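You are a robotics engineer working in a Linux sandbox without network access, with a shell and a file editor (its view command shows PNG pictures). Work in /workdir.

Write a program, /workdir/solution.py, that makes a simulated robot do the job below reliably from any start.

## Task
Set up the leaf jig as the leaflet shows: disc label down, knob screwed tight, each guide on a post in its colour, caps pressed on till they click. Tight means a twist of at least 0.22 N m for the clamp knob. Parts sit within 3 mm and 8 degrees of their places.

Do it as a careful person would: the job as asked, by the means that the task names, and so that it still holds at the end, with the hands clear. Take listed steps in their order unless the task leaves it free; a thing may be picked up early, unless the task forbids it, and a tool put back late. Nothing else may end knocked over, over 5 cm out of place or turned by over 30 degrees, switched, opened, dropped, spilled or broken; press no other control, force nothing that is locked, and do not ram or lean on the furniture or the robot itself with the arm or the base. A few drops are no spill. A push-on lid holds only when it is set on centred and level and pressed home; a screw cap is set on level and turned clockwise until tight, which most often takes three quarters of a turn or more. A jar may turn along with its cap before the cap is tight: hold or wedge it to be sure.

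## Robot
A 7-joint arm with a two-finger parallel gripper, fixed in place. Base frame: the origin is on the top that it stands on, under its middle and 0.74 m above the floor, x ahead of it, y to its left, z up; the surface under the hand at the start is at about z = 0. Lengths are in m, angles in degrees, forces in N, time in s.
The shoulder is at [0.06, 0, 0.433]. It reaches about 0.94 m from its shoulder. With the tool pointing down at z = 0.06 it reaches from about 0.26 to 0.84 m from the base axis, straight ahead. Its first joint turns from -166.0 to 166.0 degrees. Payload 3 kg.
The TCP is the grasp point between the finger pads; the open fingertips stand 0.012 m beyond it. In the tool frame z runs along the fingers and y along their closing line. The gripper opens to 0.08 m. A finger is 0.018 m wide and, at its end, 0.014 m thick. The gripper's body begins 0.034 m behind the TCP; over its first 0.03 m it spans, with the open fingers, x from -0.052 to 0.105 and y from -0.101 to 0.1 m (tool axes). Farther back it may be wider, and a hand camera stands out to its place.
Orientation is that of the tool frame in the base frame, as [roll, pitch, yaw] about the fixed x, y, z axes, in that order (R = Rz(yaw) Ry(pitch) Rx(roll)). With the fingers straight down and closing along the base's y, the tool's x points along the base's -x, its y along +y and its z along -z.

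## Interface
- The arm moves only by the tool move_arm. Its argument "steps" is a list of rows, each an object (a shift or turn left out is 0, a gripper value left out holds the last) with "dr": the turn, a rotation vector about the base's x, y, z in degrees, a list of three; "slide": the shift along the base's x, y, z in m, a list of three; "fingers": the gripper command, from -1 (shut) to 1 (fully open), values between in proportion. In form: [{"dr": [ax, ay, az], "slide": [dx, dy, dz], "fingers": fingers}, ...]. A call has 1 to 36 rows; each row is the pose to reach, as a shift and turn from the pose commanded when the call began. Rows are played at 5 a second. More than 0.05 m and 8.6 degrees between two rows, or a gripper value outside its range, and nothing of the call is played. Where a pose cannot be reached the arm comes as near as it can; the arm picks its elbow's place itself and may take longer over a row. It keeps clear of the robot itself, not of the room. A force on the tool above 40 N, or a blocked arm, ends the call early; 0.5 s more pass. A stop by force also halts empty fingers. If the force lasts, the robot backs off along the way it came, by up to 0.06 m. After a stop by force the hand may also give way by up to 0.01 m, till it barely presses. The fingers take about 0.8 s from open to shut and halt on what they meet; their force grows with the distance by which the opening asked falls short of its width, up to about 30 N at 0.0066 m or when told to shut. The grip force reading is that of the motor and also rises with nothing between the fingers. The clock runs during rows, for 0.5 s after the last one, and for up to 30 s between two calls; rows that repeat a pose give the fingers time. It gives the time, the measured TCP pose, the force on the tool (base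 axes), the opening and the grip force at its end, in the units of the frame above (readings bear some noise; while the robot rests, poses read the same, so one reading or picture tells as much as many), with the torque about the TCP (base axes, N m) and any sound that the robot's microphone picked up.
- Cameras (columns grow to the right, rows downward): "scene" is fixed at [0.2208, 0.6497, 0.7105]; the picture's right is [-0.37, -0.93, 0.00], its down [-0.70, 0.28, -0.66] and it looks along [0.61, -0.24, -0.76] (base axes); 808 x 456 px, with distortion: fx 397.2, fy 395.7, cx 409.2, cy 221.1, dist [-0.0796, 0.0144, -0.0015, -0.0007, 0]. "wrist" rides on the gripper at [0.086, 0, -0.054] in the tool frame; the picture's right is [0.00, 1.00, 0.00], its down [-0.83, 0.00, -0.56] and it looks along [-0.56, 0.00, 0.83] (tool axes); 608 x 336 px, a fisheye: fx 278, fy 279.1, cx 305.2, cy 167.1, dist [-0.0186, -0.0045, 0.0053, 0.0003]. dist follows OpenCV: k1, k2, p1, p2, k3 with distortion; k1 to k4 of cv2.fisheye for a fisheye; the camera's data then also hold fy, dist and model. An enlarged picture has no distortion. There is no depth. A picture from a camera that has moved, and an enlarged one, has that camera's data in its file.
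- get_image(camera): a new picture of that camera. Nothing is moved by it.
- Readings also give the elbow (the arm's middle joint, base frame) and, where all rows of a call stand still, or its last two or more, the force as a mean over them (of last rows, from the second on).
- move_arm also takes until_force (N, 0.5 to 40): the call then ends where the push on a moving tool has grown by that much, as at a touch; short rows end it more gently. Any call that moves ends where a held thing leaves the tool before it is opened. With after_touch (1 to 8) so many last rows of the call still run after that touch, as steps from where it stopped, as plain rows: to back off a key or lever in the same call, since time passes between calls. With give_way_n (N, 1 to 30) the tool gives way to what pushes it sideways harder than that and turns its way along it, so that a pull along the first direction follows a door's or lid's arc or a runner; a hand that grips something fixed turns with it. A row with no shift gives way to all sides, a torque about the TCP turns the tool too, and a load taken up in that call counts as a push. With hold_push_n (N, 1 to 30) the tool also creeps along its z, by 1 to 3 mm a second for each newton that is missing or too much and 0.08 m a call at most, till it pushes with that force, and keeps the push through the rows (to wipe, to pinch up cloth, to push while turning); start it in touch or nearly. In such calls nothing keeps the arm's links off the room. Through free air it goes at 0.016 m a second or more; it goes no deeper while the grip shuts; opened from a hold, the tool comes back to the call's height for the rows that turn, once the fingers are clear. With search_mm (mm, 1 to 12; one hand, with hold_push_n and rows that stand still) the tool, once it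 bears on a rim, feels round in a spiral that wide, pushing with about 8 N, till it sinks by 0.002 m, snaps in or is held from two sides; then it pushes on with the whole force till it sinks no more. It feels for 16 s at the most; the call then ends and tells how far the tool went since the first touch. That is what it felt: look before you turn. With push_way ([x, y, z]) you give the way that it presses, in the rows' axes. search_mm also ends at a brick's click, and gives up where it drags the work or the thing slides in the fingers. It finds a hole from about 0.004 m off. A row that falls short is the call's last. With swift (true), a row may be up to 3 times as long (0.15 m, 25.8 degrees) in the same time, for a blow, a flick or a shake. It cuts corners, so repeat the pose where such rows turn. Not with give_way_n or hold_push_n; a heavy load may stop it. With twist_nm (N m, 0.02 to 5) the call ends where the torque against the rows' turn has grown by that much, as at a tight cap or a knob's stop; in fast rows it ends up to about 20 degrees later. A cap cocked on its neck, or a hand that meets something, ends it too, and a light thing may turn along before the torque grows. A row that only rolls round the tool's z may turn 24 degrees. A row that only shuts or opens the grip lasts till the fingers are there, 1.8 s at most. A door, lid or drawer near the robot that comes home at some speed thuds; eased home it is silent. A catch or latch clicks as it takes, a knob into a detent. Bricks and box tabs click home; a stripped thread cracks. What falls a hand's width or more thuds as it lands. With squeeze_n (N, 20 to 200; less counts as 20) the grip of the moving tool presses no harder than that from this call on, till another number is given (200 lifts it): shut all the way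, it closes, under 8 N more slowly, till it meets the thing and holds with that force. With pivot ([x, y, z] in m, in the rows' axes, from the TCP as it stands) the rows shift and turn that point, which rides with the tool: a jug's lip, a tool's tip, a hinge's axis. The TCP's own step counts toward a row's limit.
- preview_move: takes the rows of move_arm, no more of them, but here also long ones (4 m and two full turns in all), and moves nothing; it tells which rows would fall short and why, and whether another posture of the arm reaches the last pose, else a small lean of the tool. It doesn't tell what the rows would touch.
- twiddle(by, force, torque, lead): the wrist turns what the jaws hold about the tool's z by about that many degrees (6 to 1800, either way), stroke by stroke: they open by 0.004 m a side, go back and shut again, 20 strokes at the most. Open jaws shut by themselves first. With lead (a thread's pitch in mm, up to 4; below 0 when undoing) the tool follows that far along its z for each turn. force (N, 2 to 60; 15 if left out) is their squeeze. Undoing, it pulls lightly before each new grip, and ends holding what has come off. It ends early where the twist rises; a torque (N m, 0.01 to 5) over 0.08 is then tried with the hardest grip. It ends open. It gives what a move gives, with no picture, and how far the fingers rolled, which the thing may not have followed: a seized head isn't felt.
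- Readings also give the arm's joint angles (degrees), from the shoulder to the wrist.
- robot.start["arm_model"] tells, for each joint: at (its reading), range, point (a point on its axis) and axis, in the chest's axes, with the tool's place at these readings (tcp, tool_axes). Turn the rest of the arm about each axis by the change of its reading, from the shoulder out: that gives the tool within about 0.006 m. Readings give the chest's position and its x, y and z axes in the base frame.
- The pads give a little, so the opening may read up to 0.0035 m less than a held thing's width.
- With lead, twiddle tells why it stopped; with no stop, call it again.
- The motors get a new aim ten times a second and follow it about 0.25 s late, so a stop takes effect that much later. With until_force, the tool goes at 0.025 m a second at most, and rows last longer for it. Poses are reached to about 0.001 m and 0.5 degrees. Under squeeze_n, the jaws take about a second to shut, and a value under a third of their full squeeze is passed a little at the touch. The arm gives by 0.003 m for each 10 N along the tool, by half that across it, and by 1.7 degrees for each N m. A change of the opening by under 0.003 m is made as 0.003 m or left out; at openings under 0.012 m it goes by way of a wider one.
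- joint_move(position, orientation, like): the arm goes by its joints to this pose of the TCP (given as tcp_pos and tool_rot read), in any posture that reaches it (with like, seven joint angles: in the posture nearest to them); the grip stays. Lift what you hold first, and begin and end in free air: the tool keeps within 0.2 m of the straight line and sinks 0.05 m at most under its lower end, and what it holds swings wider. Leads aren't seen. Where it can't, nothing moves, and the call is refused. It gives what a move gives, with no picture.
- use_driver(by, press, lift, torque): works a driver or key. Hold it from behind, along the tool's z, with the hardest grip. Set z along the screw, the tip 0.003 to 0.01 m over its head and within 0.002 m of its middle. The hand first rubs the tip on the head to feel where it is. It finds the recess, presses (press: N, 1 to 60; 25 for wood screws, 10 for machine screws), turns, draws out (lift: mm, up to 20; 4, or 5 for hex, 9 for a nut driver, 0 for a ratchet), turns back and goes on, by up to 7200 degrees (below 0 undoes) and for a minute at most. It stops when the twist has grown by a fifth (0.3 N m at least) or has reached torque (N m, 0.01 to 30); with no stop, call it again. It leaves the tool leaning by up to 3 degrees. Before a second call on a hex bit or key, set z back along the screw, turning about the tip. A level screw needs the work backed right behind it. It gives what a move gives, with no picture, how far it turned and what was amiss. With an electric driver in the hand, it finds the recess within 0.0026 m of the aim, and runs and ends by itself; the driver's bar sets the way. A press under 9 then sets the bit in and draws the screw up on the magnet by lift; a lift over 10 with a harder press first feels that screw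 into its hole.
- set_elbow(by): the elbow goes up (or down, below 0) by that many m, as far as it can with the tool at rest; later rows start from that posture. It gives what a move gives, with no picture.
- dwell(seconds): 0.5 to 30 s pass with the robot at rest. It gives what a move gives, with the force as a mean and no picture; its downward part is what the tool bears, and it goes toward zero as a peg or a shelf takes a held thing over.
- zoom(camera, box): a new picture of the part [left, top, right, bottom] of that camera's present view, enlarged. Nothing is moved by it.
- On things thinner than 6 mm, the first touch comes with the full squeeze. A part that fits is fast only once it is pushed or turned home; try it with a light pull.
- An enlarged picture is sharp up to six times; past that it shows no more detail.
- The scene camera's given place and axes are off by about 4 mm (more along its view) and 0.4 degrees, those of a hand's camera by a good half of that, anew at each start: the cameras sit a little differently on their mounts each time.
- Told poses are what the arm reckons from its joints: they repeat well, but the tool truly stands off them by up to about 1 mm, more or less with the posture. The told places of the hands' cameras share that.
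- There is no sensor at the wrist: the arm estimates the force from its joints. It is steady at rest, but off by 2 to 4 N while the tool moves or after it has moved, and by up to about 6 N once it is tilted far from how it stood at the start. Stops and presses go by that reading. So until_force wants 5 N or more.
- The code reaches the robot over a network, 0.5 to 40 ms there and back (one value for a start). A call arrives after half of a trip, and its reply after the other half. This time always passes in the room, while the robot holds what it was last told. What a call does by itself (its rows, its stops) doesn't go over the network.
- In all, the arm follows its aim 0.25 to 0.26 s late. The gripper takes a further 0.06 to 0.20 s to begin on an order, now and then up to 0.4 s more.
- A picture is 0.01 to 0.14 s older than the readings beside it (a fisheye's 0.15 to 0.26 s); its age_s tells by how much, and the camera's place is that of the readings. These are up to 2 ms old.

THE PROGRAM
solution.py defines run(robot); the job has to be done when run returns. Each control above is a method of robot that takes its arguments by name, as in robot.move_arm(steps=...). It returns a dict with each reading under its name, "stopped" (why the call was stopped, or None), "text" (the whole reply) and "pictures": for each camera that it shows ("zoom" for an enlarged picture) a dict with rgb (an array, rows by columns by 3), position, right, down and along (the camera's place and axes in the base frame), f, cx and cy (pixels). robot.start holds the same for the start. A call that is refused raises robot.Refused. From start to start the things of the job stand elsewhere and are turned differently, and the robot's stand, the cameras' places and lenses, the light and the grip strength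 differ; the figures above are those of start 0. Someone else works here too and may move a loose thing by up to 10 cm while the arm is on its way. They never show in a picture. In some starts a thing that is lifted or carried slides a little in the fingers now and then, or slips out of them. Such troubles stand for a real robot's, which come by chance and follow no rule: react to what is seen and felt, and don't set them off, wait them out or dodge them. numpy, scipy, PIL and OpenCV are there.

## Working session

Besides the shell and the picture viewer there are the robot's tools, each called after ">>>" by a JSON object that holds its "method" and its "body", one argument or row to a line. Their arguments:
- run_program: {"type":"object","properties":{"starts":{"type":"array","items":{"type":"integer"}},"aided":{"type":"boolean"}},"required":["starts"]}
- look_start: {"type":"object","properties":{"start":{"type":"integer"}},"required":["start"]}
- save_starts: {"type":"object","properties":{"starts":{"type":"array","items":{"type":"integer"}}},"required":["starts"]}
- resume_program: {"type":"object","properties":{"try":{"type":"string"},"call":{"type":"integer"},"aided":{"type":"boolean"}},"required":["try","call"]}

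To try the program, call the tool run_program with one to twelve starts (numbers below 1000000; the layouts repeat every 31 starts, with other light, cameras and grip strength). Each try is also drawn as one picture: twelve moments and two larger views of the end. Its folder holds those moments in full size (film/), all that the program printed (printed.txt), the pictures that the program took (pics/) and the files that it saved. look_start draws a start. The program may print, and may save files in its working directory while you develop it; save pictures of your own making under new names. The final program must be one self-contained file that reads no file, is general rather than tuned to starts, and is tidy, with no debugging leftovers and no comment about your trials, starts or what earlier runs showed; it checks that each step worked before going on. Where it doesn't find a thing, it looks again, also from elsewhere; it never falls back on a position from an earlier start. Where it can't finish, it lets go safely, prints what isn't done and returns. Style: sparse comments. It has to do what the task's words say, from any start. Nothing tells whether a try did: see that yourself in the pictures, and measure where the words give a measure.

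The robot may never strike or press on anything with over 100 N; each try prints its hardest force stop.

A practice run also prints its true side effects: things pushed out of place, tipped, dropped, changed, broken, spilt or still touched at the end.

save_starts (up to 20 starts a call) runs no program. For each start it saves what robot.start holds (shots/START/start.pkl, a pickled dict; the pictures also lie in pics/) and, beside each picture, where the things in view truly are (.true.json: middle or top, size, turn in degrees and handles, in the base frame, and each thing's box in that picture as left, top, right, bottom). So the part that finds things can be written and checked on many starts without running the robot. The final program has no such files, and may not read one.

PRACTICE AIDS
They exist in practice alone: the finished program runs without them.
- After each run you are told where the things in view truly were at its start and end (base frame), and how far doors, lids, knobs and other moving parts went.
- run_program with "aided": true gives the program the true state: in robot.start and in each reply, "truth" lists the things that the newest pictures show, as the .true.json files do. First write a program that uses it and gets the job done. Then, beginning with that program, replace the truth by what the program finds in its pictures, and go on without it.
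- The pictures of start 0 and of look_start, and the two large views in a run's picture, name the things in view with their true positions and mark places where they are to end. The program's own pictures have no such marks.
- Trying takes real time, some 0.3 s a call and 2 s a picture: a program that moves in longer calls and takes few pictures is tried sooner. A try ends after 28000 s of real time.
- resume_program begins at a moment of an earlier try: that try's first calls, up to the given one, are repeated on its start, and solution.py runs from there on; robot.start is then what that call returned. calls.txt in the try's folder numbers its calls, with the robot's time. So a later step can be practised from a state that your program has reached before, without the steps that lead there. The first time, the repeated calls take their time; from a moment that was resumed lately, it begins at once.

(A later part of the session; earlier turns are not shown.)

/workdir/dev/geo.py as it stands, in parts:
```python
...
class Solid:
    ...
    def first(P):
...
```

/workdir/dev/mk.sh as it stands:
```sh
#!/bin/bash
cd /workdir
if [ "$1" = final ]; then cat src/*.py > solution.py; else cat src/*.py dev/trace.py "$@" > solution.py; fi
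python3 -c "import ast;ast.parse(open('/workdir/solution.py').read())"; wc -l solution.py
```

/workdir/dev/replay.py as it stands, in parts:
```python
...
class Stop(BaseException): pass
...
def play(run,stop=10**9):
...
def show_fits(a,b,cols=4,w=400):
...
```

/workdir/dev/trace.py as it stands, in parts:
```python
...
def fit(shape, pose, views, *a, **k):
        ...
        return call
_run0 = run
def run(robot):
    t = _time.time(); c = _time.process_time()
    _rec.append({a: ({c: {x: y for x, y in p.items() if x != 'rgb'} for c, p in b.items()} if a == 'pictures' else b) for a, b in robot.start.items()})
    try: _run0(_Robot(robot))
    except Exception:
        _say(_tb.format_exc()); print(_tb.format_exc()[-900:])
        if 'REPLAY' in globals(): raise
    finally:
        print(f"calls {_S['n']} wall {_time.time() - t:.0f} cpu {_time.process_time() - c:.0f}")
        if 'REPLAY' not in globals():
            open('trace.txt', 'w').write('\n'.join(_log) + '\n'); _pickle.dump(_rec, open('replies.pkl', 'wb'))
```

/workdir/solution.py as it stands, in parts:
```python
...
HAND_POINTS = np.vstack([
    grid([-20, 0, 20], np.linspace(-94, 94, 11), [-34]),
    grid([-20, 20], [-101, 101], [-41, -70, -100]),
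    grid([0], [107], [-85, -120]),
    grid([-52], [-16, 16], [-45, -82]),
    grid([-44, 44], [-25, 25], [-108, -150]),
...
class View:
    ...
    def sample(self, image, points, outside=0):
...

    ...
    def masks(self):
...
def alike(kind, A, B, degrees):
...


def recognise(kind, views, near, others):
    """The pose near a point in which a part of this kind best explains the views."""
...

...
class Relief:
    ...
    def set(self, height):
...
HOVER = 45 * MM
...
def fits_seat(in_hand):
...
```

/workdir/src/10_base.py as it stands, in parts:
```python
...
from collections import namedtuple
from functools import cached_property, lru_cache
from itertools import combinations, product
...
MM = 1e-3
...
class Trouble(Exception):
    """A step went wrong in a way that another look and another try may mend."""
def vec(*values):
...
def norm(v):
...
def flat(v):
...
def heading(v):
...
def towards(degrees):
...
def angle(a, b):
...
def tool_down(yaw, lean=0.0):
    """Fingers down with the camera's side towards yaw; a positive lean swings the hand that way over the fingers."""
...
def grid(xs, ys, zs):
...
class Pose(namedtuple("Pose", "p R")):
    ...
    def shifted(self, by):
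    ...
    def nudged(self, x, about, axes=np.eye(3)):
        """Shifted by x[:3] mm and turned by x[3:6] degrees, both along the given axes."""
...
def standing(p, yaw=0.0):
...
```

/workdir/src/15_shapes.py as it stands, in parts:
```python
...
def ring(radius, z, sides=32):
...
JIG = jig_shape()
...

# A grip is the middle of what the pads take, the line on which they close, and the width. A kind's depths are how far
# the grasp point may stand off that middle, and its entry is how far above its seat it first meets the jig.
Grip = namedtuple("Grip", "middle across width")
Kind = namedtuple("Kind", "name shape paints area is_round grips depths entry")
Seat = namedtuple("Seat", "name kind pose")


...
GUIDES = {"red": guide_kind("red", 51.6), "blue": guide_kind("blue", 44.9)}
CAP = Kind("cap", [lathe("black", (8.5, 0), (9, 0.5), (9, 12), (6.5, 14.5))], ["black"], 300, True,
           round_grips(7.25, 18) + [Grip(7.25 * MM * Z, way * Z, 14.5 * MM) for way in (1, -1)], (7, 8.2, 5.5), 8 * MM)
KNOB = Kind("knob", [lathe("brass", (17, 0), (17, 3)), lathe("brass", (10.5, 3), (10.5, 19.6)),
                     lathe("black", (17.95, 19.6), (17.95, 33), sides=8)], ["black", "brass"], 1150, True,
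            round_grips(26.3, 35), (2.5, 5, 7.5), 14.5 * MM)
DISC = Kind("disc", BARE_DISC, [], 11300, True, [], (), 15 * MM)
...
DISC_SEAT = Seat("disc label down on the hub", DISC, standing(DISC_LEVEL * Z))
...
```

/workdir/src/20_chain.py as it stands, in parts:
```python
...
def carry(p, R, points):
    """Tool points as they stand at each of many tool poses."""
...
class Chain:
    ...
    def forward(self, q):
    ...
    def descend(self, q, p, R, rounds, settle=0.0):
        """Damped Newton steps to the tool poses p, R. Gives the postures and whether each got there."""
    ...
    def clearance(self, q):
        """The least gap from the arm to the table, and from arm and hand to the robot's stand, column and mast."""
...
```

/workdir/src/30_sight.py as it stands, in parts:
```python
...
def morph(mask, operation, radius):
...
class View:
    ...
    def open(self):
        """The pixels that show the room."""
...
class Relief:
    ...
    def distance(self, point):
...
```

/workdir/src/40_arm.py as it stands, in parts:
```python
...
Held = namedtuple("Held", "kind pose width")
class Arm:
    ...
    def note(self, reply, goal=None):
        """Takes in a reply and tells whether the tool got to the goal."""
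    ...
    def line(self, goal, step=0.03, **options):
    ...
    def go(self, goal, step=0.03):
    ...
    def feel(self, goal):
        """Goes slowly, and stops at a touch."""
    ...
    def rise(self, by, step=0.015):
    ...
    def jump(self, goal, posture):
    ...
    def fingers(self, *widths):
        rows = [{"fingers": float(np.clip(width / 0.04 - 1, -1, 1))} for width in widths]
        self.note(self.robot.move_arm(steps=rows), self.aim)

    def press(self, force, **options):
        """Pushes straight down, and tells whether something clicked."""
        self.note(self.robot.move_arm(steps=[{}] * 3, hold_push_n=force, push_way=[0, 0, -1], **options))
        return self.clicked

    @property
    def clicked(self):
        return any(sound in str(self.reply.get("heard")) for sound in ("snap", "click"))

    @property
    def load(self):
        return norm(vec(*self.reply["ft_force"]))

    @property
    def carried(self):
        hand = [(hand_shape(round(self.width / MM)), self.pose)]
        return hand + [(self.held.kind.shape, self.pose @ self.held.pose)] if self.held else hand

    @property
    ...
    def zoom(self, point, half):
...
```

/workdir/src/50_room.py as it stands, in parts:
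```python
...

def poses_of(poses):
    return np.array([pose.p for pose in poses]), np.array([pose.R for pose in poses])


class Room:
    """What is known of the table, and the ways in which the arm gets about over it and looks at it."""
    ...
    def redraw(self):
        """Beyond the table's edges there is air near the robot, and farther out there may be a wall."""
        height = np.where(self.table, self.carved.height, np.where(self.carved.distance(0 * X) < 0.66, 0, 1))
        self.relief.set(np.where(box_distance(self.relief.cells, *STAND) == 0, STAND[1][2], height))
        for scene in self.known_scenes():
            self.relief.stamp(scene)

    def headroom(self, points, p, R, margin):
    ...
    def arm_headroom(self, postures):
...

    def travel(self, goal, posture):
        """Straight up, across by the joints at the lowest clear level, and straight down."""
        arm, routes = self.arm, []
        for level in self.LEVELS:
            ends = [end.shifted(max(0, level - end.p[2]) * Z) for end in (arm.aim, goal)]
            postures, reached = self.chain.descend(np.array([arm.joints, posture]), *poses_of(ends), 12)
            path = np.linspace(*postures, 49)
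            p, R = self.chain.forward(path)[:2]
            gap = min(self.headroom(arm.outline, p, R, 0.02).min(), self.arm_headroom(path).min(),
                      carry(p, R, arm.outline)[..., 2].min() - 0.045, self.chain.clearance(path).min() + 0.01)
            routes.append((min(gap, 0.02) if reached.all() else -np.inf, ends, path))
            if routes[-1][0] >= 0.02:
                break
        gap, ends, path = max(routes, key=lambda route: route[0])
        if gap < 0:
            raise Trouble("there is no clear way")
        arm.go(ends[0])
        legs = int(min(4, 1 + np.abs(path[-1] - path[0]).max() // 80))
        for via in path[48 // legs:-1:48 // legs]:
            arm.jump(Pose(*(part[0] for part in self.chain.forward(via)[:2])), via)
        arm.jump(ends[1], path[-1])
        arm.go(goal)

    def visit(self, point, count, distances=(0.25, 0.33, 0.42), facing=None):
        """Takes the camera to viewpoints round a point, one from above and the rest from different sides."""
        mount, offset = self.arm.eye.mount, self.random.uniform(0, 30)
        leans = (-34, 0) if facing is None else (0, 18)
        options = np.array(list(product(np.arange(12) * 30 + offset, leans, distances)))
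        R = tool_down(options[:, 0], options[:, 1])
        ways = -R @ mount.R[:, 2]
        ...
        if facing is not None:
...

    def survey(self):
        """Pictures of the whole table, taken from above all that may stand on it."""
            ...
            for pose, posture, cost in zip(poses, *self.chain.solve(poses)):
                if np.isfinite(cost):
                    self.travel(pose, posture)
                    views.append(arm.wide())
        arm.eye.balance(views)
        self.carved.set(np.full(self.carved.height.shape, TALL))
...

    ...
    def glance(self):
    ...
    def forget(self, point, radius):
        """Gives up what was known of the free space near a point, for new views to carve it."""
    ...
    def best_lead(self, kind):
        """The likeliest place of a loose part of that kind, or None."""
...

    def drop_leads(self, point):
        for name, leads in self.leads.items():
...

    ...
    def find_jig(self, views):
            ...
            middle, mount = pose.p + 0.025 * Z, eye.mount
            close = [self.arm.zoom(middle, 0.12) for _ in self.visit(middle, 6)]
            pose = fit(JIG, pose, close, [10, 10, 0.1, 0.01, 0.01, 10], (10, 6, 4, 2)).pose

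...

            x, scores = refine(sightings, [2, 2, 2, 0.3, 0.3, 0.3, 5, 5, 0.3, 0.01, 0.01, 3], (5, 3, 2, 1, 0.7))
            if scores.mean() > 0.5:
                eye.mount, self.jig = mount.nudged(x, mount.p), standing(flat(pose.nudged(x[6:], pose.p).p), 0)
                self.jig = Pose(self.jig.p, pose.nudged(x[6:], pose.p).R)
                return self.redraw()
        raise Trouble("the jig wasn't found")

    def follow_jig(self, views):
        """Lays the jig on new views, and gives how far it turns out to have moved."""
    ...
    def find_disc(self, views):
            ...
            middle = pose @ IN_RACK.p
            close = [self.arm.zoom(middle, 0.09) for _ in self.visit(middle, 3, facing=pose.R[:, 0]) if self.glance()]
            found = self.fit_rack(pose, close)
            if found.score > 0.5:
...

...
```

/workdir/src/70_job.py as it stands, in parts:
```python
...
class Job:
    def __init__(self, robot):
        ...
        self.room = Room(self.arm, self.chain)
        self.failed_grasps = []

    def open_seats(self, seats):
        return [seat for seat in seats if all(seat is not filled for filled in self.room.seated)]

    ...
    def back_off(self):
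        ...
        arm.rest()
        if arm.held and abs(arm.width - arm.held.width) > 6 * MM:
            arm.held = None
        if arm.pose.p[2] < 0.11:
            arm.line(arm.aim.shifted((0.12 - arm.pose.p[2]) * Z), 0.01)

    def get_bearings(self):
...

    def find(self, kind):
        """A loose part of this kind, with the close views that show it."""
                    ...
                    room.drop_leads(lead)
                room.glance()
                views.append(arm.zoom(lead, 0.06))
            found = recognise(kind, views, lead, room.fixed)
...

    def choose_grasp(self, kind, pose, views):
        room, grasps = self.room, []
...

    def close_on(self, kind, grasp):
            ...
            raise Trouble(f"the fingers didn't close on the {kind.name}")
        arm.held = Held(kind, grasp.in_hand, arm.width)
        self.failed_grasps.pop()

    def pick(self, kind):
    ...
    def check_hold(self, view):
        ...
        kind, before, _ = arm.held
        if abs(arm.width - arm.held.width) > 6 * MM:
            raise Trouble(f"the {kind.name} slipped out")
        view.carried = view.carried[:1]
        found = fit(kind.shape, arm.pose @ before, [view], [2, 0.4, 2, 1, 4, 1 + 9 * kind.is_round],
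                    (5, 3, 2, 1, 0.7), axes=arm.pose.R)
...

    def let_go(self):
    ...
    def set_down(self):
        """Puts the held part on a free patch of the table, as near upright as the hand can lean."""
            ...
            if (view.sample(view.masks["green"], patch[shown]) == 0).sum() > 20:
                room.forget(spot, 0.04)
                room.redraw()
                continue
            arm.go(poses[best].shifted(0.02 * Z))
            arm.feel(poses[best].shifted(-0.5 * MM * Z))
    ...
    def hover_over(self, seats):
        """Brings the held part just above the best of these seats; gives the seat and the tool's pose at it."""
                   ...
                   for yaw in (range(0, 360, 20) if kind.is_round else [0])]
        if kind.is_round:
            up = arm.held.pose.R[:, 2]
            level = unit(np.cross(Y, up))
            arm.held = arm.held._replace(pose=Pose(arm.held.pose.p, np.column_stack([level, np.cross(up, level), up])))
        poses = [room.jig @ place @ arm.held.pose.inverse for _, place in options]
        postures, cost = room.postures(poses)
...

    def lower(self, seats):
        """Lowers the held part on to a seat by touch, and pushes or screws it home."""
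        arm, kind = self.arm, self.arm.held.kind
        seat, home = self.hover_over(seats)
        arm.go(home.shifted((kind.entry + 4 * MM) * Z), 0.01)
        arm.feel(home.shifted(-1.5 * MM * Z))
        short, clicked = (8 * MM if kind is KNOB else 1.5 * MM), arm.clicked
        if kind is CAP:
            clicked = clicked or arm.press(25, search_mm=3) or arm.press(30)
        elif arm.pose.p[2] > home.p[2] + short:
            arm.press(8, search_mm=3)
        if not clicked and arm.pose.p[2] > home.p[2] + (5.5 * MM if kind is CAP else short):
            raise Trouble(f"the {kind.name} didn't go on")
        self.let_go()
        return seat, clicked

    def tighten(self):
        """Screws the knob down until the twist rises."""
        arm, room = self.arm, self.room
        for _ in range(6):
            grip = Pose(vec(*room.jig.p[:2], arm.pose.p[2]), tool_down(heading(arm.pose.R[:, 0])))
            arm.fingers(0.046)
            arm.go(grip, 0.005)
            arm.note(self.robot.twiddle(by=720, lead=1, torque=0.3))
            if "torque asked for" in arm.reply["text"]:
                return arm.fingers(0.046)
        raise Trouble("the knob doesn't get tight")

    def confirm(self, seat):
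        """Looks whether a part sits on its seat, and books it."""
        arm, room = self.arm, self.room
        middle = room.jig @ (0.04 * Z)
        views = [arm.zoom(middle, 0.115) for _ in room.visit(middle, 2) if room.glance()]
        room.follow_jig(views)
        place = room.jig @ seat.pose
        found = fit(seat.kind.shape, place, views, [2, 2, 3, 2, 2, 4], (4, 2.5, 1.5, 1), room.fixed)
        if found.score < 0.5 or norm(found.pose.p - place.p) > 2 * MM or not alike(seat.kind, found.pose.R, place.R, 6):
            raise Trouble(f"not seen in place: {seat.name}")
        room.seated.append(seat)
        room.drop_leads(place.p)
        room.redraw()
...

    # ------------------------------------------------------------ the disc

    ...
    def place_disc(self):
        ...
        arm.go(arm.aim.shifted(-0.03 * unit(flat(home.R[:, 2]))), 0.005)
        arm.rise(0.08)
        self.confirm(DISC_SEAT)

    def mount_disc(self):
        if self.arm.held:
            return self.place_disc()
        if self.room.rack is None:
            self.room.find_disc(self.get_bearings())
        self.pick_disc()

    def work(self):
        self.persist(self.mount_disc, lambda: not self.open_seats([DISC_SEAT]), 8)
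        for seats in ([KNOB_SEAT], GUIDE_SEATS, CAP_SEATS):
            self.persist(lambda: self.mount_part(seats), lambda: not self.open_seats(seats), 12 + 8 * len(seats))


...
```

```bash
cd /workdir; python3 - <<'E'
s=open('src/50_room.py').read()
a=s.index("    def travel("); b=s.index("    def visit(")
s=s[:a]+'''    def routes(self, goal, posture):
        """Ways up, across by the joints and down again, the low and direct ones first."""
        chain, detours = self.chain, 0.12 * towards(np.arange(0, 360, 60))
        for level in self.LEVELS:
            ends = [end.shifted(max(0, level - end.p[2]) * Z) for end in (self.arm.aim, goal)]
            (first, last), reached = chain.descend(np.array([self.arm.joints, posture]), *poses_of(ends), 12)
            if reached.all():
                yield ends, [first, last]
                middles = np.tile((first + last) / 2, (len(detours), 1))
                p, R = chain.forward(middles)[:2]
                vias, reached = chain.descend(middles, p + detours + max(0, level - p[0, 2]) * Z, R, 12)
                yield from ((ends, [first, via, last]) for via in vias[reached])

    def leeway(self, stops):
        path, outline = np.linspace(stops[:-1], stops[1:], 40).reshape(-1, 7), self.arm.outline
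        p, R = self.chain.forward(path)[:2]
        return min(self.headroom(outline, p, R, 0.02).min(), self.arm_headroom(path).min(),
                   carry(p, R, outline)[..., 2].min() - 0.045, self.chain.clearance(path).min() + 0.01)

    def travel(self, goal, posture):
        arm, best, route = self.arm, 0, None
        for ends, stops in self.routes(goal, posture):
            gap = self.leeway(stops)
            if gap > best:
                best, route = gap + 2 * MM, (ends, stops)
            if gap > 0.02:
                break
        if route is None:
            raise Trouble("there is no clear way")
        ends, stops = route
        path = np.vstack([np.linspace(a, b, 2 + int(np.abs(b - a).max() / 90))[1:] for a, b in zip(stops, stops[1:])])
        arm.go(ends[0])
        for p, R, via in zip(*self.chain.forward(path)[:2], path[:-1]):
            arm.jump(Pose(p, R), via)
        arm.jump(ends[1], path[-1])
        arm.go(goal)

'''+s[b:]
s=s.replace('''        height = np.where(self.table, self.carved.height, np.where(self.carved.distance(0 * X) < 0.66, 0, 1))
''','''        height = np.where(morph(self.table, cv2.MORPH_DILATE, 11), self.carved.height, 1)
        height[~morph(self.table, cv2.MORPH_ERODE, 2) & (self.carved.distance(0 * X) < 0.66)] = 0
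''')
open('src/50_room.py','w').write(s)
E
dev/mk.sh; wc -l src/*
```

```text
1619 solution.py
   99 src/10_base.py
  149 src/15_shapes.py
  118 src/20_chain.py
  400 src/30_sight.py
   98 src/40_arm.py
  248 src/50_room.py
   92 src/60_grasp.py
  338 src/70_job.py
 1542 total
```

>>> {"method": "run_program", "body": {
  "starts": [18],
  "aided": true
}}

```text
start 18: the program ran to its end; ended at 1274 s after 955 calls; force stops 0; side effects: none; picture: runs/012_start18/film.png
truly, at the start (base frame, m): leaf jig base middle [0.265, 0.42, 0.029], turned -90.0 degrees; recordable disc middle [0.337, 0.635, 0.071], turned 90.0 degrees; red arc guide middle [0.194, 0.713, 0.019], turned -24.0 degrees; blue arc guide middle [0.251, 0.583, 0.019], turned -11.0 degrees; red arc guide middle [0.193, 0.284, 0.019], turned -106.0 degrees; blue arc guide middle [0.232, 0.157, 0.019], turned -180.0 degrees; black post cap middle [0.3, 0.715, 0.019], turned -90.0 degrees; black post cap middle [0.299, 0.655, 0.019], turned 91.0 degrees; black post cap middle [0.289, 0.091, 0.007], turned 7.0 degrees; black post cap middle [0.358, 0.087, 0.007], turned 85.0 degrees; clamp knob middle [0.321, 0.17, 0.029], turned 0.0 degrees; leaf jig leaflet middle [0.487, 0.37, 0.133], turned -93.0 degrees; jig knob board middle [0.275, 0.205, 0.006], turned -90.0 degrees; jig disc board middle [0.275, 0.635, 0.016], turned -90.0 degrees
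truly, at the end (base frame, m): leaf jig base middle [0.265, 0.419, 0.029], turned -90.0 degrees; recordable disc middle [0.265, 0.419, 0.037], turned 90.0 degrees; red arc guide middle [0.194, 0.713, 0.019], turned -24.0 degrees; blue arc guide middle [0.251, 0.583, 0.019], turned -11.0 degrees; red arc guide middle [0.193, 0.284, 0.019], turned -106.0 degrees; blue arc guide middle [0.232, 0.157, 0.019], turned 180.0 degrees; black post cap middle [0.3, 0.715, 0.019], turned -90.0 degrees; black post cap middle [0.299, 0.655, 0.019], turned 91.0 degrees; black post cap middle [0.289, 0.091, 0.007], turned 7.0 degrees; black post cap middle [0.358, 0.087, 0.007], turned 85.0 degrees; clamp knob middle [0.265, 0.419, 0.054], turned 6.0 degrees; orange club t-shirt middle [0.339, -0.086, 0.039], its own corners (two of the hem, then the upper outer ends) [[0.242, -0.102, 0.006], [0.331, -0.119, 0.006], [0.412, -0.15, 0.005], [0.303, -0.005, 0.005]], the middle of its top edge [0.438, -0.049, 0.015], 21% lying open; shirt basket middle [0.34, -0.09, 0.033], turned -90.0 degrees
Trying again: not seen in place: knob screwed tight
Trying again: no knob was found
Trying again: there is no clear way
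Trying again: no knob was found
Trying again: no knob was found
Trying again: no knob was found
Trying again: no knob was found
Trying again: no knob was found
Trying again: there is no clear way
Trying again: there is no clear way
Trying again: no knob was found
Trying again: no knob was found
Trying again: there is no clear way
Trying again: no knob was found
Trying again: no knob was found
Trying again: there is no clear way
Trying again: there is no clear way
Trying again: there is no clear way
Trying again: there is no clear way
Stopped: too many tries failed
Not done: knob screwed tight; red guide on red post 1; blue guide on blue post 1; red guide on red post 2; blue guide on blue post 2; cap on red post 1; cap on blue post 1; cap on red post 2; cap on blue post 2
calls 955 wall 1027 cpu 116
```

```bash
cd /workdir; grep -v "joint_move" runs/012_start18/trace.txt | awk '$1<215' | grep -v "move_arm  \[.*F \[.\{0,18\}\] w 0.0799" | cut -c1-250 | head -110
```

```text
   0 > get_bearings
   0  > survey
  39  = survey [12] 2.7s
  39  > find_leaflet [12]
  39     fit Fit(<[487.4 372.7   0. ] tilt 0.0@-54 x@177.2> s=0.59) moved [-4.5  3.7  0. ] [ 0.   0.  -2.8]
  39    leaflet <[487.4 372.7   0. ] tilt 0.0@-54 x@177.2>
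  39  > find_jig [12]
  39   = hunches [[<[268.  416.4   0. ] tilt 0.0@0 x@138.0>,V],[<[501.9 314.3   0. ] tilt 0.0@0 x@114.0>,V],[<[490.6 231.3   0. ] tilt 0.0@0 x@150.0>,V]] 0.9s
  67     fit Fit(<[265.3 420.4  -0.1] tilt 0.0@-50 x@135.3> s=0.29) moved [-2.7  4.  -0.1] [ 0.   0.  -2.7]
  67    jig <[264.8 420.6  -0. ] tilt 0.0@-127 x@135.4> mount [ 89.8  -1.  -60.1]
  67 = get_bearings [12] 7.7s
  67 > find_disc [12]
  67  = hunches [[<[332.8 631.4   0. ] tilt 0.0@0 x@-176.0>,V],[<[263.1 407.2   0. ] tilt 0.0@0 x@152.0>,V]] 3.0s
  82     fit Fit(<[335.6 635.6  71.2] tilt 90.0@-180 x@-177.9> s=0.88) moved [2.8 4.2 0.2] [-0.   0.  -3.6]
  82  = fit_rack Fit(<[335.6 635.6   0.2] tilt 0.0@2 x@-179.6> s=0.88) 0.1s
  82 > pick_disc
  82  > disc_approach <[ 0. -0. 57.] tilt 90.0@90 x@90.0>
  82  = disc_approach [0.7284,<[216.9 420.3  75.5] tilt 120.0@0 x@-89.6>,[ 95.  40.  -8. 131. -85.  55.  80.]] 0.0s
  82  > disc_approach <[ 0. -0. 57.] tilt 90.0@-90 x@-90.0>
  82  = disc_approach [0.8577,<[216.9 420.3  75.5] tilt 120.0@0 x@90.4>,[  95.   40.   -8.  131.  -85.   55. -100.]] 0.0s
  83  . move_arm  [259.2 574.2 195.6] F [ 0.2  0.1 -0.3] w 0.0295 0.1 q   
  86     fit Fit(<[336.4 635.8  71.2] tilt 90.1@-180 x@0.2> s=0.80) moved [ 0.8  0.2 -0. ] [ 0.  -0.1 -0. ]
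  86  = fit_rack Fit(<[336.5 635.8   0.2] tilt 0.1@-180 x@-179.7> s=0.80) 0.0s
  86  > close_on disc Grasp(<[335.6 635.6 128.2] tilt 180.0@-178 x@-89.6> open 30 inhand <[ 0. -0. 57.] tilt 90.0@90 x@90.0> cost 0.00)
  88   . move_arm  [335.7 635.1 172.9] F [-0.4  1.4 -0.6] w 0.0295 0.0 q   
  89   . move_arm {'until_force': 7} [335.4 635.9 128.4] F [-1.3  2.6  1.4] w 0.0295 0.0 q   
  90   . move_arm  [335.6 636.  128.5] F [-0.6  3.1  1.6] w 0.0007 22.0 q   
  91  . move_arm  [335.5 635.  168.3] F [0.3 0.7 0.5] w 0.0007 21.8 q   
  91 > place_disc
  91  > disc_approach <[ 0. -0. 57.] tilt 90.0@90 x@90.0>
  91  = disc_approach [0.8424,<[216.9 420.3  75.5] tilt 120.0@0 x@-89.6>,[ 95.  40.  -8. 131. -85.  55.  80.]] 0.0s
  92  . move_arm  [335.6 635.8 220.1] F [ 0.7  0.3 -0.8] w 0.0007 22.0 q   
  94  . move_arm  [217.2 420.2 135.4] F [ 1.1 -0.6  0.1] w 0.0007 21.9 q   
  96     fit Fit(<[264.2 419.   -0. ] tilt 0.0@-128 x@135.2> s=0.98) moved [-0.6 -1.6 -0. ] [-0.   0.  -0.2]
  96  = follow_jig 0.0014 0.1s
  97  . move_arm  [216.1 418.6 100.7] F [ 2.7 -0.1 -0.3] w 0.0007 21.3 q   
  98  . move_arm {'until_force': 7} [216.7 419.2  75.6] F [ 2.2  0.3 -0.3] w 0.0007 21.7 q   
  99  . move_arm  [216.9 418.2  75.6] F [1.8 0.5 0.7] w 0.0302 0.1 q   
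 100  . move_arm  [216.9 418.2  75.5] F [1.6 0.5 0.9] w 0.0551 0.0 q   
 103  > confirm disc label down on the hub
 113      fit Fit(<[264.8 420.5  -0. ] tilt 0.0@-124 x@135.3> s=0.82) moved [ 0.5  1.5 -0. ] [0.  0.  0.2]
 113   = follow_jig 0.0014 0.1s
 113     fit Fit(<[264.8 420.3  36.8] tilt 0.2@-132 x@134.6> s=0.89) moved [ 0.  -0.1  0.2] [ 0.1 -0.1 -0.8]
 113 > pick knob
 113  > find knob
 113   = best_lead [319.9 166.2  17. ] 0.0s
 133   = recognise Fit(<[321.4 170.2  12. ] tilt 0.2@170 x@67.5> s=0.85) 1.3s
 133     truth clamp knob [ 0.3  0.2 -0.5] 0
 133  = find [<[321.4 170.2  12. ] tilt 0.2@170 x@67.5>,[V,V,V]] 2.6s
 133  > choose_grasp knob <[321.4 170.2  12. ] tilt 0.2@170 x@67.5> [V,V,V]
 133   = plan_grasps [190] 0.9s
 133  = choose_grasp [Grasp(<[321.3 170.2  40.8] tilt 179.8@-10 x@-132.5> open 49 inhand <[ 0.   0.  28.8] tilt 180.0@85 x@160.0> cost 0.00),[ 34.  25.  -0. 165.   0. -10. -14.]] 1.0s
 134  . move_arm  [447.   94.3 305.1] F [ 0.1  1.3 -0.4] w 0.049 0.0 q   
 137  . move_arm  [320.8 170.1  86. ] F [0.5 0.6 1.3] w 0.049 0.1 q   
 139    fit Fit(<[320.9 170.5  12. ] tilt 0.1@69 x@67.9> s=0.77) moved [-0.4  0.3 -0. ] [-0.   0.2  0.4]
 139  > close_on knob Grasp(<[320.8 170.5  40.8] tilt 179.8@-10 x@-132.5> open 49 inhand <[ 0.   0.  28.8] tilt 180.0@85 x@160.0> cost 0.00)
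 141   . move_arm  [320.9 170.1  85.9] F [0.6 1.  1.5] w 0.049 0.1 q   
 142   . move_arm {'until_force': 7} [321.3 170.5  40.5] F [-0.2 -0.3  2.3] w 0.049 0.0 q   
 143   . move_arm  [321.4 170.5  40.5] F [-0.1 -0.5  2.5] w 0.0346 21.7 q   
 144  . move_arm  [320.9 170.4  85.7] F [ 0.1  1.3 -1.9] w 0.0346 21.6 q   
 146  > check_hold V
 146     fit Fit(<[321.3 170.6  56.3] tilt 2.1@50 x@67.8> s=0.96) moved [ 0.1  0.3 -0.6] [-1.4  1.7  0.2]
 146  = check_hold 0.0007 0.0s
 146    held <[-0.3  0.1 29.4] tilt 177.8@-172 x@159.7>
 146 > lower [knob screwed tight]
 146  > hover_over [knob screwed tight]
 147   . move_arm  [321.  171.3 130.2] F [0.3 1.4 0.7] w 0.0346 21.5 q   
 150   . move_arm  [264.6 419.1 106.7] F [-0.2  0.4 -0.1] w 0.0346 21.2 q   
 152   > check_hold V
 152      fit Fit(<[265.1 420.7  77. ] tilt 0.5@-138 x@89.6> s=0.83) moved [ 0.1  0.3 -0.2] [ 0.1 -0.5 14.4]
 152   = check_hold 0.0004 0.0s
 152     held <[-0.6  0.1 29.6] tilt 178.1@178 x@165.5>
 152      fit Fit(<[264.9 420.1  -0. ] tilt 0.0@-129 x@135.4> s=0.90) moved [ 0.1 -0.4 -0. ] [ 0.  -0.   0.1]
 152   = follow_jig 0.0004 0.1s
 152  = hover_over [knob screwed tight,<[264.2 418.7  66.9] tilt 178.1@63 x@-119.1>] 0.2s
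 153  . move_arm  [264.  418.9  85.8] F [1.  2.2 0.4] w 0.0346 21.7 q   
 154  . move_arm {'until_force': 7} [264.2 419.3  71.8] F [-1.1 -0.3 -0.7] w 0.0346 22.2 q  stopped in row 6: the force on the tool changed by as much as was asked; the commanded pose now lies on the ro 
 154  > let_go
 155   . move_arm  [264.1 418.5  72.6] F [-0.1 -0.3 -0.1] w 0.0486 0.1 q   
 155 = lower [knob screwed tight,False] 0.2s
 155 > tighten
 156  . move_arm  [264.1 418.5  72.6] F [ 0.  -0.4 -0.2] w 0.0457 0.0 q   
 157  . move_arm  [264.7 419.8  73.3] F [ 1.4  0.6 -0.6] w 0.0457 0.0 q   
 158  . twiddle {'by': 720, 'lead': 1, 'torque': 0.3} [263.7 419.   71.6] F [-0.5  0.7  1. ] w 0.0536 0.0 q   {'fingers rolled': 720.0}
 159  . move_arm  [263.7 419.   71.6] F [-0.5  0.8  1. ] w 0.0457 0.1 q   
 160  . move_arm  [265.7 420.5  71.5] F [-1.   0.5  2. ] w 0.0457 0.0 q   
 161  . twiddle {'by': 720, 'lead': 1, 'torque': 0.3} [264.2 419.6  70.7] F [0.9 0.8 0.3] w 0.0536 0.1 q   {'fingers rolled': 720.0}
 162  . move_arm  [264.2 419.6  70.6] F [1.  0.6 0.4] w 0.0457 0.0 q   
 163  . move_arm  [264.3 420.1  70.6] F [-0.7  0.6 -0.5] w 0.0457 0.1 q   
 164  . twiddle {'by': 720, 'lead': 1, 'torque': 0.3} [264.4 419.7  69.3] F [1.1 0.  1.8] w 0.0533 0.1 q  the twist at the wrist rose to the torque asked for {'fingers rolled': 702.0}
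 165  . move_arm  [264.3 419.7  69.2] F [1.1 0.1 1.6] w 0.0464 0.1 q   
 166 . move_arm  [263.9 419.4 119.7] F [ 0.8  1.5 -0.1] w 0.0464 0.1 q   
 166 > confirm knob screwed tight
 176     fit Fit(<[264.5 419.6  -0. ] tilt 0.0@-128 x@135.5> s=0.90) moved [-0.4 -0.5 -0. ] [ 0.  -0.   0.1]
 176  = follow_jig 0.0008 0.1s
 176    fit Fit(<[264.9 420.   38.4] tilt 1.5@-132 x@134.4> s=0.47) moved [0.4 0.4 1.1] [ 1.2 -1.  -1.1]
 176 ! confirm Trouble('not seen in place: knob screwed tight')
 176 > back_off
 177 > pick knob
 177  > find knob
 177   = best_lead [306.4 438.3  17. ] 0.0s
 194   = recognise Fit(None s=0.00) 0.3s
 194   = best_lead [590.1 472.6  17. ] 0.0s
 195   . move_arm  [309.2 488.8 220.1] F [0.7 2.9 1.7] w 0.0464 0.0 q   
 211   = recognise Fit(None s=0.00) 0.3s
 211   = best_lead [299.1 438.9  17. ] 0.0s
 214   . move_arm  [283.7 476.7 166.8] F [-0.3 -0.9  3.6] w 0.0464 0.1 q   
```

```bash
cd /workdir; grep -n "! [a-z_]* Trouble('there is no clear" -B3 runs/012_start18/trace.txt | head -24 | cut -c1-200; cd dev; cat > q.py <<'E'
exec(open('replay.py').read())
np.set_printoptions(precision=3)
t0=Room.travel
def tr(self,goal,posture):
    try: return t0(self,goal,posture)
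    except Trouble:
        arm=self.arm; print(arm.pose.p,arm.joints,goal.p,posture)
        for ends,stops in self.routes(goal,posture):
            if len(stops)>2: continue
            path = np.linspace(*stops, 49); p, R = self.chain.forward(path)[:2]
            h=self.headroom(arm.outline, p, R, 0.02);a=self.arm_headroom(path)
            print(ends[0].p[2],h.min(),h.argmin(), a.min(),a.argmin(),self.chain.clearance(path).min(), np.hypot(p[:,0],p[:,1]).max(), p[:,0].max())
        raise Stop()
Room.travel=tr
job,fr=play('012',500)
show_fits(146,176)
E
python3 q.py
```

```text
222- 317 > pick knob
223- 317  > find knob
224- 317   = best_lead [582.2 314.9  17. ] 0.0s
225: 317  ! find Trouble('there is no clear way')
226: 317 ! pick Trouble('there is no clear way')
--
444- 701 > pick knob
445- 701  > find knob
446- 701   = best_lead [588.2 359.6  17. ] 0.0s
447: 701  ! find Trouble('there is no clear way')
448: 701 ! pick Trouble('there is no clear way')
--
450- 702 > pick knob
451- 702  > find knob
452- 702   = best_lead [588.2 359.6  17. ] 0.0s
453: 702  ! find Trouble('there is no clear way')
454: 702 ! pick Trouble('there is no clear way')
--
514- 795 > pick knob
515- 795  > find knob
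516- 795   = best_lead [589.  389.6  17. ] 0.0s
517: 795  ! find Trouble('there is no clear way')
518: 795 ! pick Trouble('there is no clear way')
--
Trying again: not seen in place: knob screwed tight
Trying again: no knob was found
[ 0.39  -0.275  0.34 ] [-41.5 -10.7  -1.9 144.6  14.3  50.9  61.9] [0.549 0.337 0.337] [ 43.679  12.322  -2.469 120.578 -45.976  47.942 -72.449]
0.34 -0.6358531838625341 37 0.1534618273279173 47 0.1586161951052298 0.6442944279034583 0.58965906812762
0.34 -0.6358531838625341 37 0.1534618273279173 47 0.1586161951052298 0.6442944279034583 0.58965906812762
0.34 -0.6358531838625341 37 0.1534618273279173 47 0.1586161951052298 0.6442944279034583 0.58965906812762
0.34 -0.6358531838625341 37 0.1534618273279173 47 0.1586161951052298 0.6442944279034583 0.58965906812762
0.34 -0.6358531838625341 37 0.1534618273279173 47 0.1586161951052298 0.6442944279034583 0.58965906812762
0.34 -0.6337243056431827 37 0.15640200808578902 47 0.1586161951052298 0.6442944279034579 0.5895607757861758
0.42 -0.5541614814974103 38 0.2363081676018941 46 0.12036481547870179 0.6442944279034581 0.5907730422444971
calls 317 wall 32 cpu 34
```

View /tmp/m0.png

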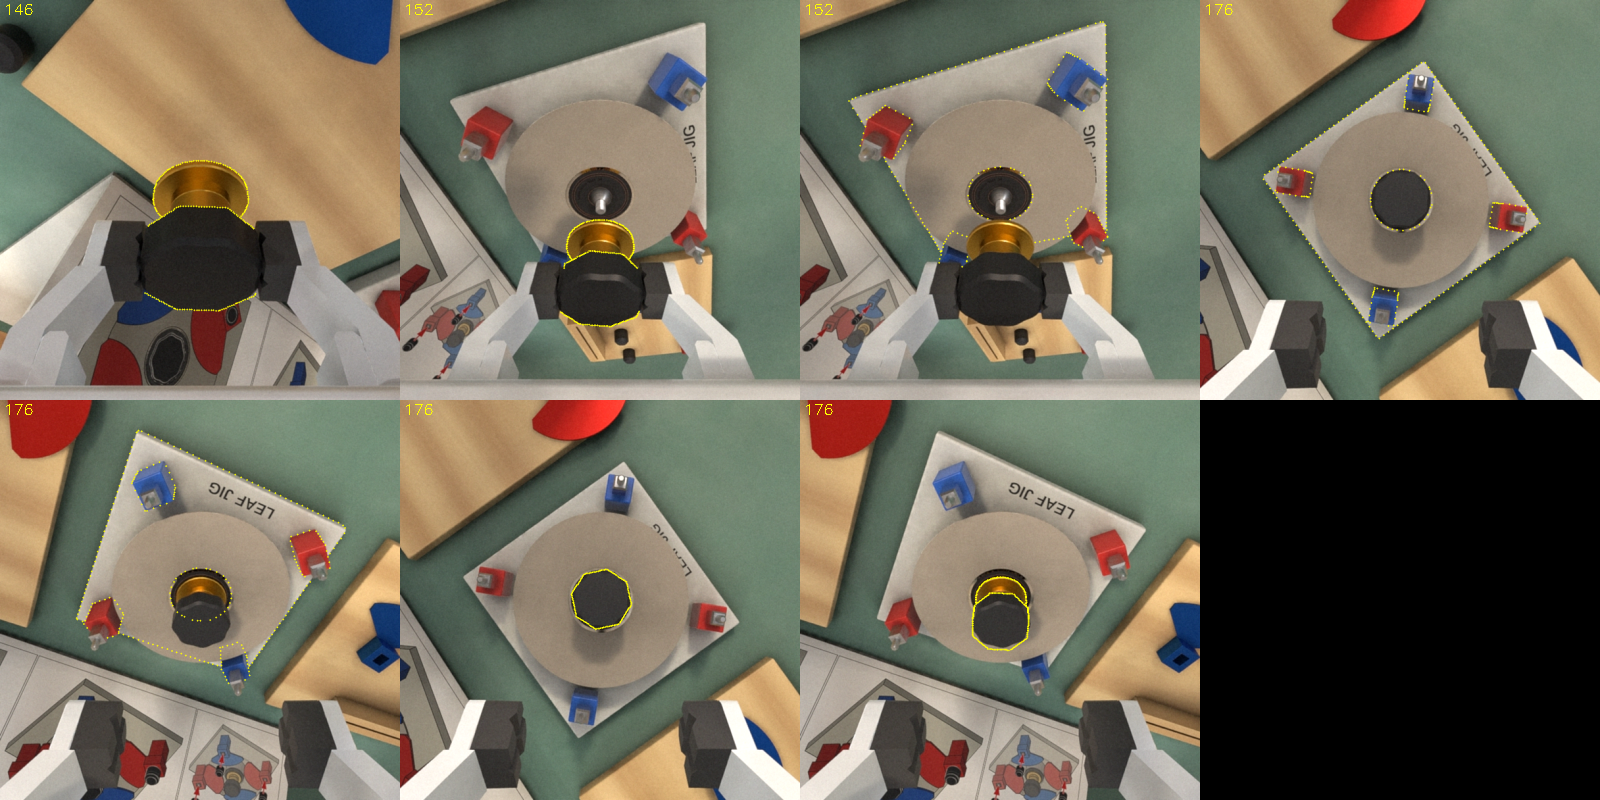

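```bash
cd /workdir; python3 - <<'E'
s=open('src/50_room.py').read()
a=s.index("    def travel("); b=s.index("    def survey(")
s=s[:a]+'''    def try_travel(self, goal, posture):
        """Goes by the first route that is well clear, else by the clearest; stays and says so if there is none."""
        arm, best, route = self.arm, 0, None
        for ends, stops in self.routes(goal, posture):
            gap = self.leeway(stops)
            if gap > best:
                best, route = gap + 2 * MM, (ends, stops)
            if gap > 0.02:
                break
        if route is None:
            return False
        ends, stops = route
        path = np.vstack([np.linspace(a, b, 2 + int(np.abs(b - a).max() / 90))[1:] for a, b in zip(stops, stops[1:])])
        arm.go(ends[0])
        for p, R, via in zip(*self.chain.forward(path)[:2], path[:-1]):
            arm.jump(Pose(p, R), via)
        arm.jump(ends[1], path[-1])
        arm.go(goal)
        return True

    def travel(self, goal, posture):
        if not self.try_travel(goal, posture):
            raise Trouble("there is no clear way")

    def visit(self, point, leans, facing=None):
        """Takes the camera to one viewpoint on a point for each lean, from sides that differ."""
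        mount, yaws = self.arm.eye.mount, np.arange(0, 360, 30) + self.random.uniform(0, 30)
        options = np.array(list(product(yaws, set(leans), (0.25, 0.33, 0.42))))
        R = tool_down(options[:, 0], options[:, 1])
        ways = -R @ mount.R[:, 2]
        p = point + ways * options[:, 2:] - R @ mount.p
        poses, sight = [Pose(*pair) for pair in zip(p, R)], point + ways[:, None] * np.linspace(0.035, 0.2, 24)[:, None]
        postures, cost = self.postures(poses)
        cost += 4 * options[:, 2] + (self.relief.gap(sight, 0) < 0).sum(1)
        cost[(self.headroom(self.arm.outline, p, R, 0.03) < 0.03) | (p[:, 2] < 0.15)] = np.inf
        if facing is not None:
            cost[ways @ facing < 0.3] = np.inf
        for lean in leans:
            wish = cost + 4 * (options[:, 1] != lean)
            best = next((k for k in np.argsort(wish)[:5]
                         if np.isfinite(wish[k]) and self.try_travel(poses[k], postures[k])), None)
            if best is None:
                raise Trouble("there is no room to look")
            yield
            cost += 5 * np.maximum(0, 1 - angle(ways, ways[best]) / 65) ** 2

'''+s[b:]
s=s.replace('''def poses_of(poses):''','''OVERHEAD, ASLANT, LOW = -34, 0, 18


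def poses_of(poses):''')
s=s.replace('''                if np.isfinite(cost):
                    self.travel(pose, posture)
                    views.append(arm.wide())
''','''                if np.isfinite(cost) and self.try_travel(pose, posture):
                    views.append(arm.wide())
''')
s=s.replace("self.visit(middle, 6)]","self.visit(middle, [OVERHEAD] + [ASLANT] * 4 + [LOW])]")
s=s.replace('''            close = [self.arm.zoom(middle, 0.09) for _ in self.visit(middle, 3, facing=pose.R[:, 0]) if self.glance()]
''','''            close = []
            for _ in self.visit(middle, [ASLANT, LOW, ASLANT], pose.R[:, 0]):
                self.glance()
                close.append(self.arm.zoom(middle, 0.09))
''')
s=s.replace('''                eye.mount, self.jig = mount.nudged(x, mount.p), standing(flat(pose.nudged(x[6:], pose.p).p), 0)
                self.jig = Pose(self.jig.p, pose.nudged(x[6:], pose.p).R)
''','''                eye.mount, self.jig = mount.nudged(x, mount.p), pose.nudged(x[6:], pose.p)
''')
s=s.replace("pose = fit(JIG, pose, close, [10, 10, 0.1, 0.01, 0.01, 10], (10, 6, 4, 2)).pose","pose = fit(JIG, pose, close, [10, 10, 0.01, 0.01, 0.01, 10], (10, 6, 4)).pose")
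s=s.replace("5, 5, 0.3, 0.01, 0.01, 3], (5, 3, 2, 1, 0.7))","5, 5, 0.3, 0.01, 0.01, 3], (6, 4, 2, 1, 0.7))")
s=s.replace('''    def drop_leads(self, point):''','''    def suspect(self, kind, place):
        self.leads[kind.name].append((vec(*place[:2], 0.017), 4))

    def drop_leads(self, point):''')
open('src/50_room.py','w').write(s)

s=open('src/40_arm.py').read()
s=s.replace('''    @property
    def load(self):''','''    @property
    def lost_hold(self):
        return self.held is not None and abs(self.width - self.held.width) > min(6 * MM, self.held.width / 2)

    @property
    def load(self):''')
open('src/40_arm.py','w').write(s)

s=open('src/70_job.py').read()
s=s.replace('''        self.failed_grasps = []
''','''        self.failed_grasps, self.failed_fits = [], 0
        self.pending, self.secured = None, False
''')
s=s.replace('''        if arm.held and abs(arm.width - arm.held.width) > 6 * MM:
            arm.held = None
''','''        if arm.lost_hold:
            if arm.held.kind is not DISC:
                self.room.suspect(arm.held.kind, arm.pose.p)
            arm.held = None
''')
a=s.index("    def find(self"); b=s.index("    def choose_grasp(")
s=s[:a]+'''    def examine(self, kind, lead):
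        """Close views of a place, none if it proves bare."""
        room, views = self.room, []
        for _ in room.visit(lead, [OVERHEAD, ASLANT, ASLANT]):
            if not views:
                room.forget(lead, 0.1)
                room.drop_leads(lead)
            wide, patch = room.glance(), lead + grid(range(-16, 17, 2), range(-16, 17, 2), [0])
            if not views and np.isfinite(wide.sample(wide.floor, patch, np.inf)).mean() > 0.95:
                break
            views.append(self.arm.zoom(lead, 0.06))
        return views

    def find(self, kind):
        """A loose part of this kind, with the close views that show it."""
        room = self.room
        taken = [room.jig @ seat.pose.p for seat in room.seated if seat.kind is kind]
        for _ in range(6):
            lead = room.best_lead(kind)
            if lead is None:
                break
            room.doubts.append((kind.name, lead))
            views = self.examine(kind, lead)
            found = recognise(kind, views, lead, room.fixed)
            if found.score > 0.7 and all(norm(found.pose.p - place) > 5 * MM for place in taken):
                room.doubts.pop()
                return found.pose, views
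        self.get_bearings()
        raise Trouble(f"no {kind.name} was found")

'''+s[b:]
s=s.replace('''        if abs(arm.width - arm.held.width) > 6 * MM:
''','''        if arm.lost_hold:
''')
s=s.replace("[2, 0.4, 2, 1, 4, 1 + 9 * kind.is_round]","[2, 0.4, 2, 1, 3, 1 + 9 * kind.is_round]")
s=s.replace('''        arm.held = Held(kind, grasp.in_hand, arm.width)
''','''        arm.held, self.failed_fits = Held(kind, grasp.in_hand, arm.width), 0
''')
s=s.replace('''            room.forget(spot, 0.04)
            room.glance()
            room.leads[kind.name].append((spot + 0.01 * Z, 3))
''','''            room.forget(spot, 0.04)
            room.redraw()
            room.suspect(kind, spot)
''')
a=s.index("        if kind.is_round:\n            up ="); b=s.index("        poses = [room.jig @ place")
s=s[:a]+s[b:]
a=s.index("    def lower(self"); b=s.index("    # ------------------------------------------------------------ the disc")
s=s[:a]+'''    def lower(self, seats):
        """Lowers the held part on to a seat by touch, pushes a cap till it clicks, and lets go."""
        arm, kind = self.arm, self.arm.held.kind
        self.failed_fits += 1
        seat, home = self.hover_over(seats)
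        arm.go(home.shifted((kind.entry + 4 * MM) * Z), 0.01)
        arm.feel(home.shifted(-1.5 * MM * Z))
        slack, clicked = (8 if kind is KNOB else 5.5 if kind is CAP else 1.5) * MM, arm.clicked
        if kind is CAP:
            clicked = clicked or arm.press(25, search_mm=3) or arm.press(30)
        elif arm.pose.p[2] > home.p[2] + slack:
            arm.press(8, search_mm=3)
        if not clicked and arm.pose.p[2] > home.p[2] + slack:
            raise Trouble(f"the {kind.name} didn't go on")
        self.pending, self.secured = seat, clicked or kind in GUIDES.values()
        self.let_go()
        if kind is KNOB:
            self.tighten()
        arm.rise(0.05)

    def tighten(self):
        """From round the knob's head, screws it down until the twist rises."""
        arm = self.arm
        for _ in range(6):
            arm.fingers(0.046)
            arm.go(Pose(vec(*self.room.jig.p[:2], arm.aim.p[2]), tool_down(heading(arm.pose.R[:, 0]))), 0.005)
            arm.note(self.robot.twiddle(by=720, lead=1, torque=0.3))
            self.secured = "torque asked for" in arm.reply["text"]
            if self.secured:
                break
        arm.fingers(0.05)

    def reach_down_to(self, point):
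        """Brings the upright tool to the hover over a point of the jig, and gives its pose at that point."""
        poses = [Pose(point, tool_down(yaw)) for yaw in range(0, 360, 20)]
        postures, cost = self.room.postures(poses)
        cost += sum(self.room.headroom(HAND_POINTS, *poses_of(poses), margin) < 5 * MM for margin in (0.01, 0.03))
        self.room.travel(poses[cost.argmin()].shifted(HOVER * Z), postures[cost.argmin()])
        return poses[cost.argmin()]

    def screw_again(self, foot):
        self.arm.fingers(0.05)
        if not self.arm.feel(self.reach_down_to(foot + 29 * MM * Z)):
            raise Trouble("the fingers met something on the way to the knob")
        if self.secured:
            self.arm.note(self.robot.twiddle(by=-360, lead=-1))
        self.tighten()
        self.arm.rise(0.05)

    def press_again(self, foot, height):
        """Presses on the cap's top with the fingers shut."""
        arm = self.arm
        arm.fingers(0)
        touch = self.reach_down_to(foot + 26.5 * MM * Z)
        arm.feel(touch.shifted(2 * MM * Z))
        arm.line(touch.shifted(-(height + 0.012) * Z), MM, until_force=33)
        self.secured = True
        arm.rise(0.05)

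    def height_over(self, seat):
        """How far above its seat the pictures show the part, or None if they don't show it square on its axis."""
        arm, room, kind = self.arm, self.room, seat.kind
        middle = room.jig @ (0.04 * Z)
        views = [arm.zoom(middle, 0.115) for _ in room.visit(room.jig @ seat.pose.p, [ASLANT, ASLANT])]
        room.follow_jig(views)
        place, slack = room.jig @ seat.pose, [2, 2, 3, 2, 2, 25 if kind.is_round else 4]
        found = max((fit(kind.shape, place.shifted(lift * Z), views, slack, (4, 2.5, 1.5, 1), room.fixed)
                     for lift in np.arange(0, kind.entry, 5 * MM)), key=lambda f: f.score)
        off = found.pose.p - place.p
        label_up = kind is DISC and any(view.sample(view.masks["bluish"], place @ ring(56.4, 0.6)).mean() > 0.3
                                        for view in views)
        square_on = norm(flat(off)) < 2.5 * MM and alike(kind, found.pose.R, place.R, 7)
        return off[2] if found.score > 0.45 and square_on and not label_up else None

    def finish(self):
        """Looks at the part that was last let go on the jig, and books it or works on it again."""
        room, seat = self.room, self.pending
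        height = self.height_over(seat)
        place = room.jig @ seat.pose.p
        if height is not None and height < 2 * MM and self.secured:
            self.pending = None
            room.seated.append(seat)
            room.drop_leads(place)
            room.redraw()
        elif height is not None and seat.kind is KNOB:
            self.screw_again(place + height * Z)
        elif height is not None and seat.kind is CAP:
            self.press_again(place + height * Z, height)
        else:
            self.pending = None
            if seat.kind is not DISC:
                room.suspect(seat.kind, place)
            raise Trouble(f"not seen in place: {seat.name}")

    def mount_part(self, seats):
        held, seats = self.arm.held, self.open_seats(seats)
        if held and fits_seat(held.pose) and self.failed_fits < 2:
            self.lower([seat for seat in seats if seat.kind is held.kind])
        elif held:
            self.set_down()
        elif self.pending:
            self.finish()
        else:
            self.pick(seats[0].kind)

'''+s[b:]
s=s.replace('''        arm.held = None
        arm.go(arm.aim.shifted(-0.03''','''        arm.held, self.pending, self.secured = None, DISC_SEAT, True
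        arm.go(arm.aim.shifted(-0.03''')
s=s.replace('''        arm.rise(0.08)
        self.confirm(DISC_SEAT)
''','''        arm.rise(0.08)
''')
s=s.replace('''            return self.place_disc()
''','''            return self.place_disc()
        if self.pending:
            return self.finish()
''')
s=s.replace("12 + 8 * len(seats))","16 + 14 * len(seats))").replace("[DISC_SEAT]), 8)","[DISC_SEAT]), 14)")
s=s.replace('''            room.glance()
            raise Trouble(f"the {kind.name} is no longer''','''            room.suspect(kind, pose.p)
            raise Trouble(f"the {kind.name} is no longer''')
open('src/70_job.py','w').write(s)

s=open('src/15_shapes.py').read()
s=s.replace('''Kind = namedtuple("Kind", "name shape paints area is_round grips depths entry")
Seat = namedtuple("Seat", "name kind pose")
''','''

@dataclass(eq=False)
class Kind:
    """Area is that of its usual outline in square mm, depths are how far in mm the grasp point may stand off the middle
    of a grip, and entry is how far above its seat it first meets the jig."""
    name: str
    shape: list
    paints: list
    area: float
    is_round: bool
    grips: list
    depths: tuple
    entry: float


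@dataclass(eq=False)
class Seat:
    name: str
    kind: Kind
    pose: Pose
''')
s=s.replace('''# A grip is the middle of what the pads take, the line on which they close, and the width. A kind's depths are how far
# the grasp point may stand off that middle, and its entry is how far above its seat it first meets the jig.
''','''# The middle of what the pads take, the line on which they close, and the width.
''')
open('src/15_shapes.py','w').write(s)
s=open('src/10_base.py').read()
s=s.replace("from functools","from dataclasses import dataclass\nfrom functools")
open('src/10_base.py','w').write(s)
s=open('src/70_job.py').read()
s=s.replace("if all(seat is not filled for filled in self.room.seated)]","if seat not in self.room.seated]")
open('src/70_job.py','w').write(s)

s=open('dev/trace.py').read()
s=s.replace("_run0 = run\n",'''_back0 = Job.back_off
def _back(self):
    _S['troubles'] = _S.get('troubles', 0) + 1
    if _S['troubles'] > _MAXT: raise SystemError('dev abort')
    return _back0(self)
Job.back_off = _back
_MAXT = 6
_run0 = run
''').replace("print(_tb.format_exc()[-900:])","print(_tb.format_exc()[-(30 if _S.get('troubles', 0) > _MAXT else 700):])")
open('dev/trace.py','w').write(s)
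E
dev/mk.sh; python3 -c "exec(open('solution.py').read())"; python3 -m pyflakes solution.py 2>&1 | head
```

```text
1718 solution.py
python3.13: No module named pyflakes
```

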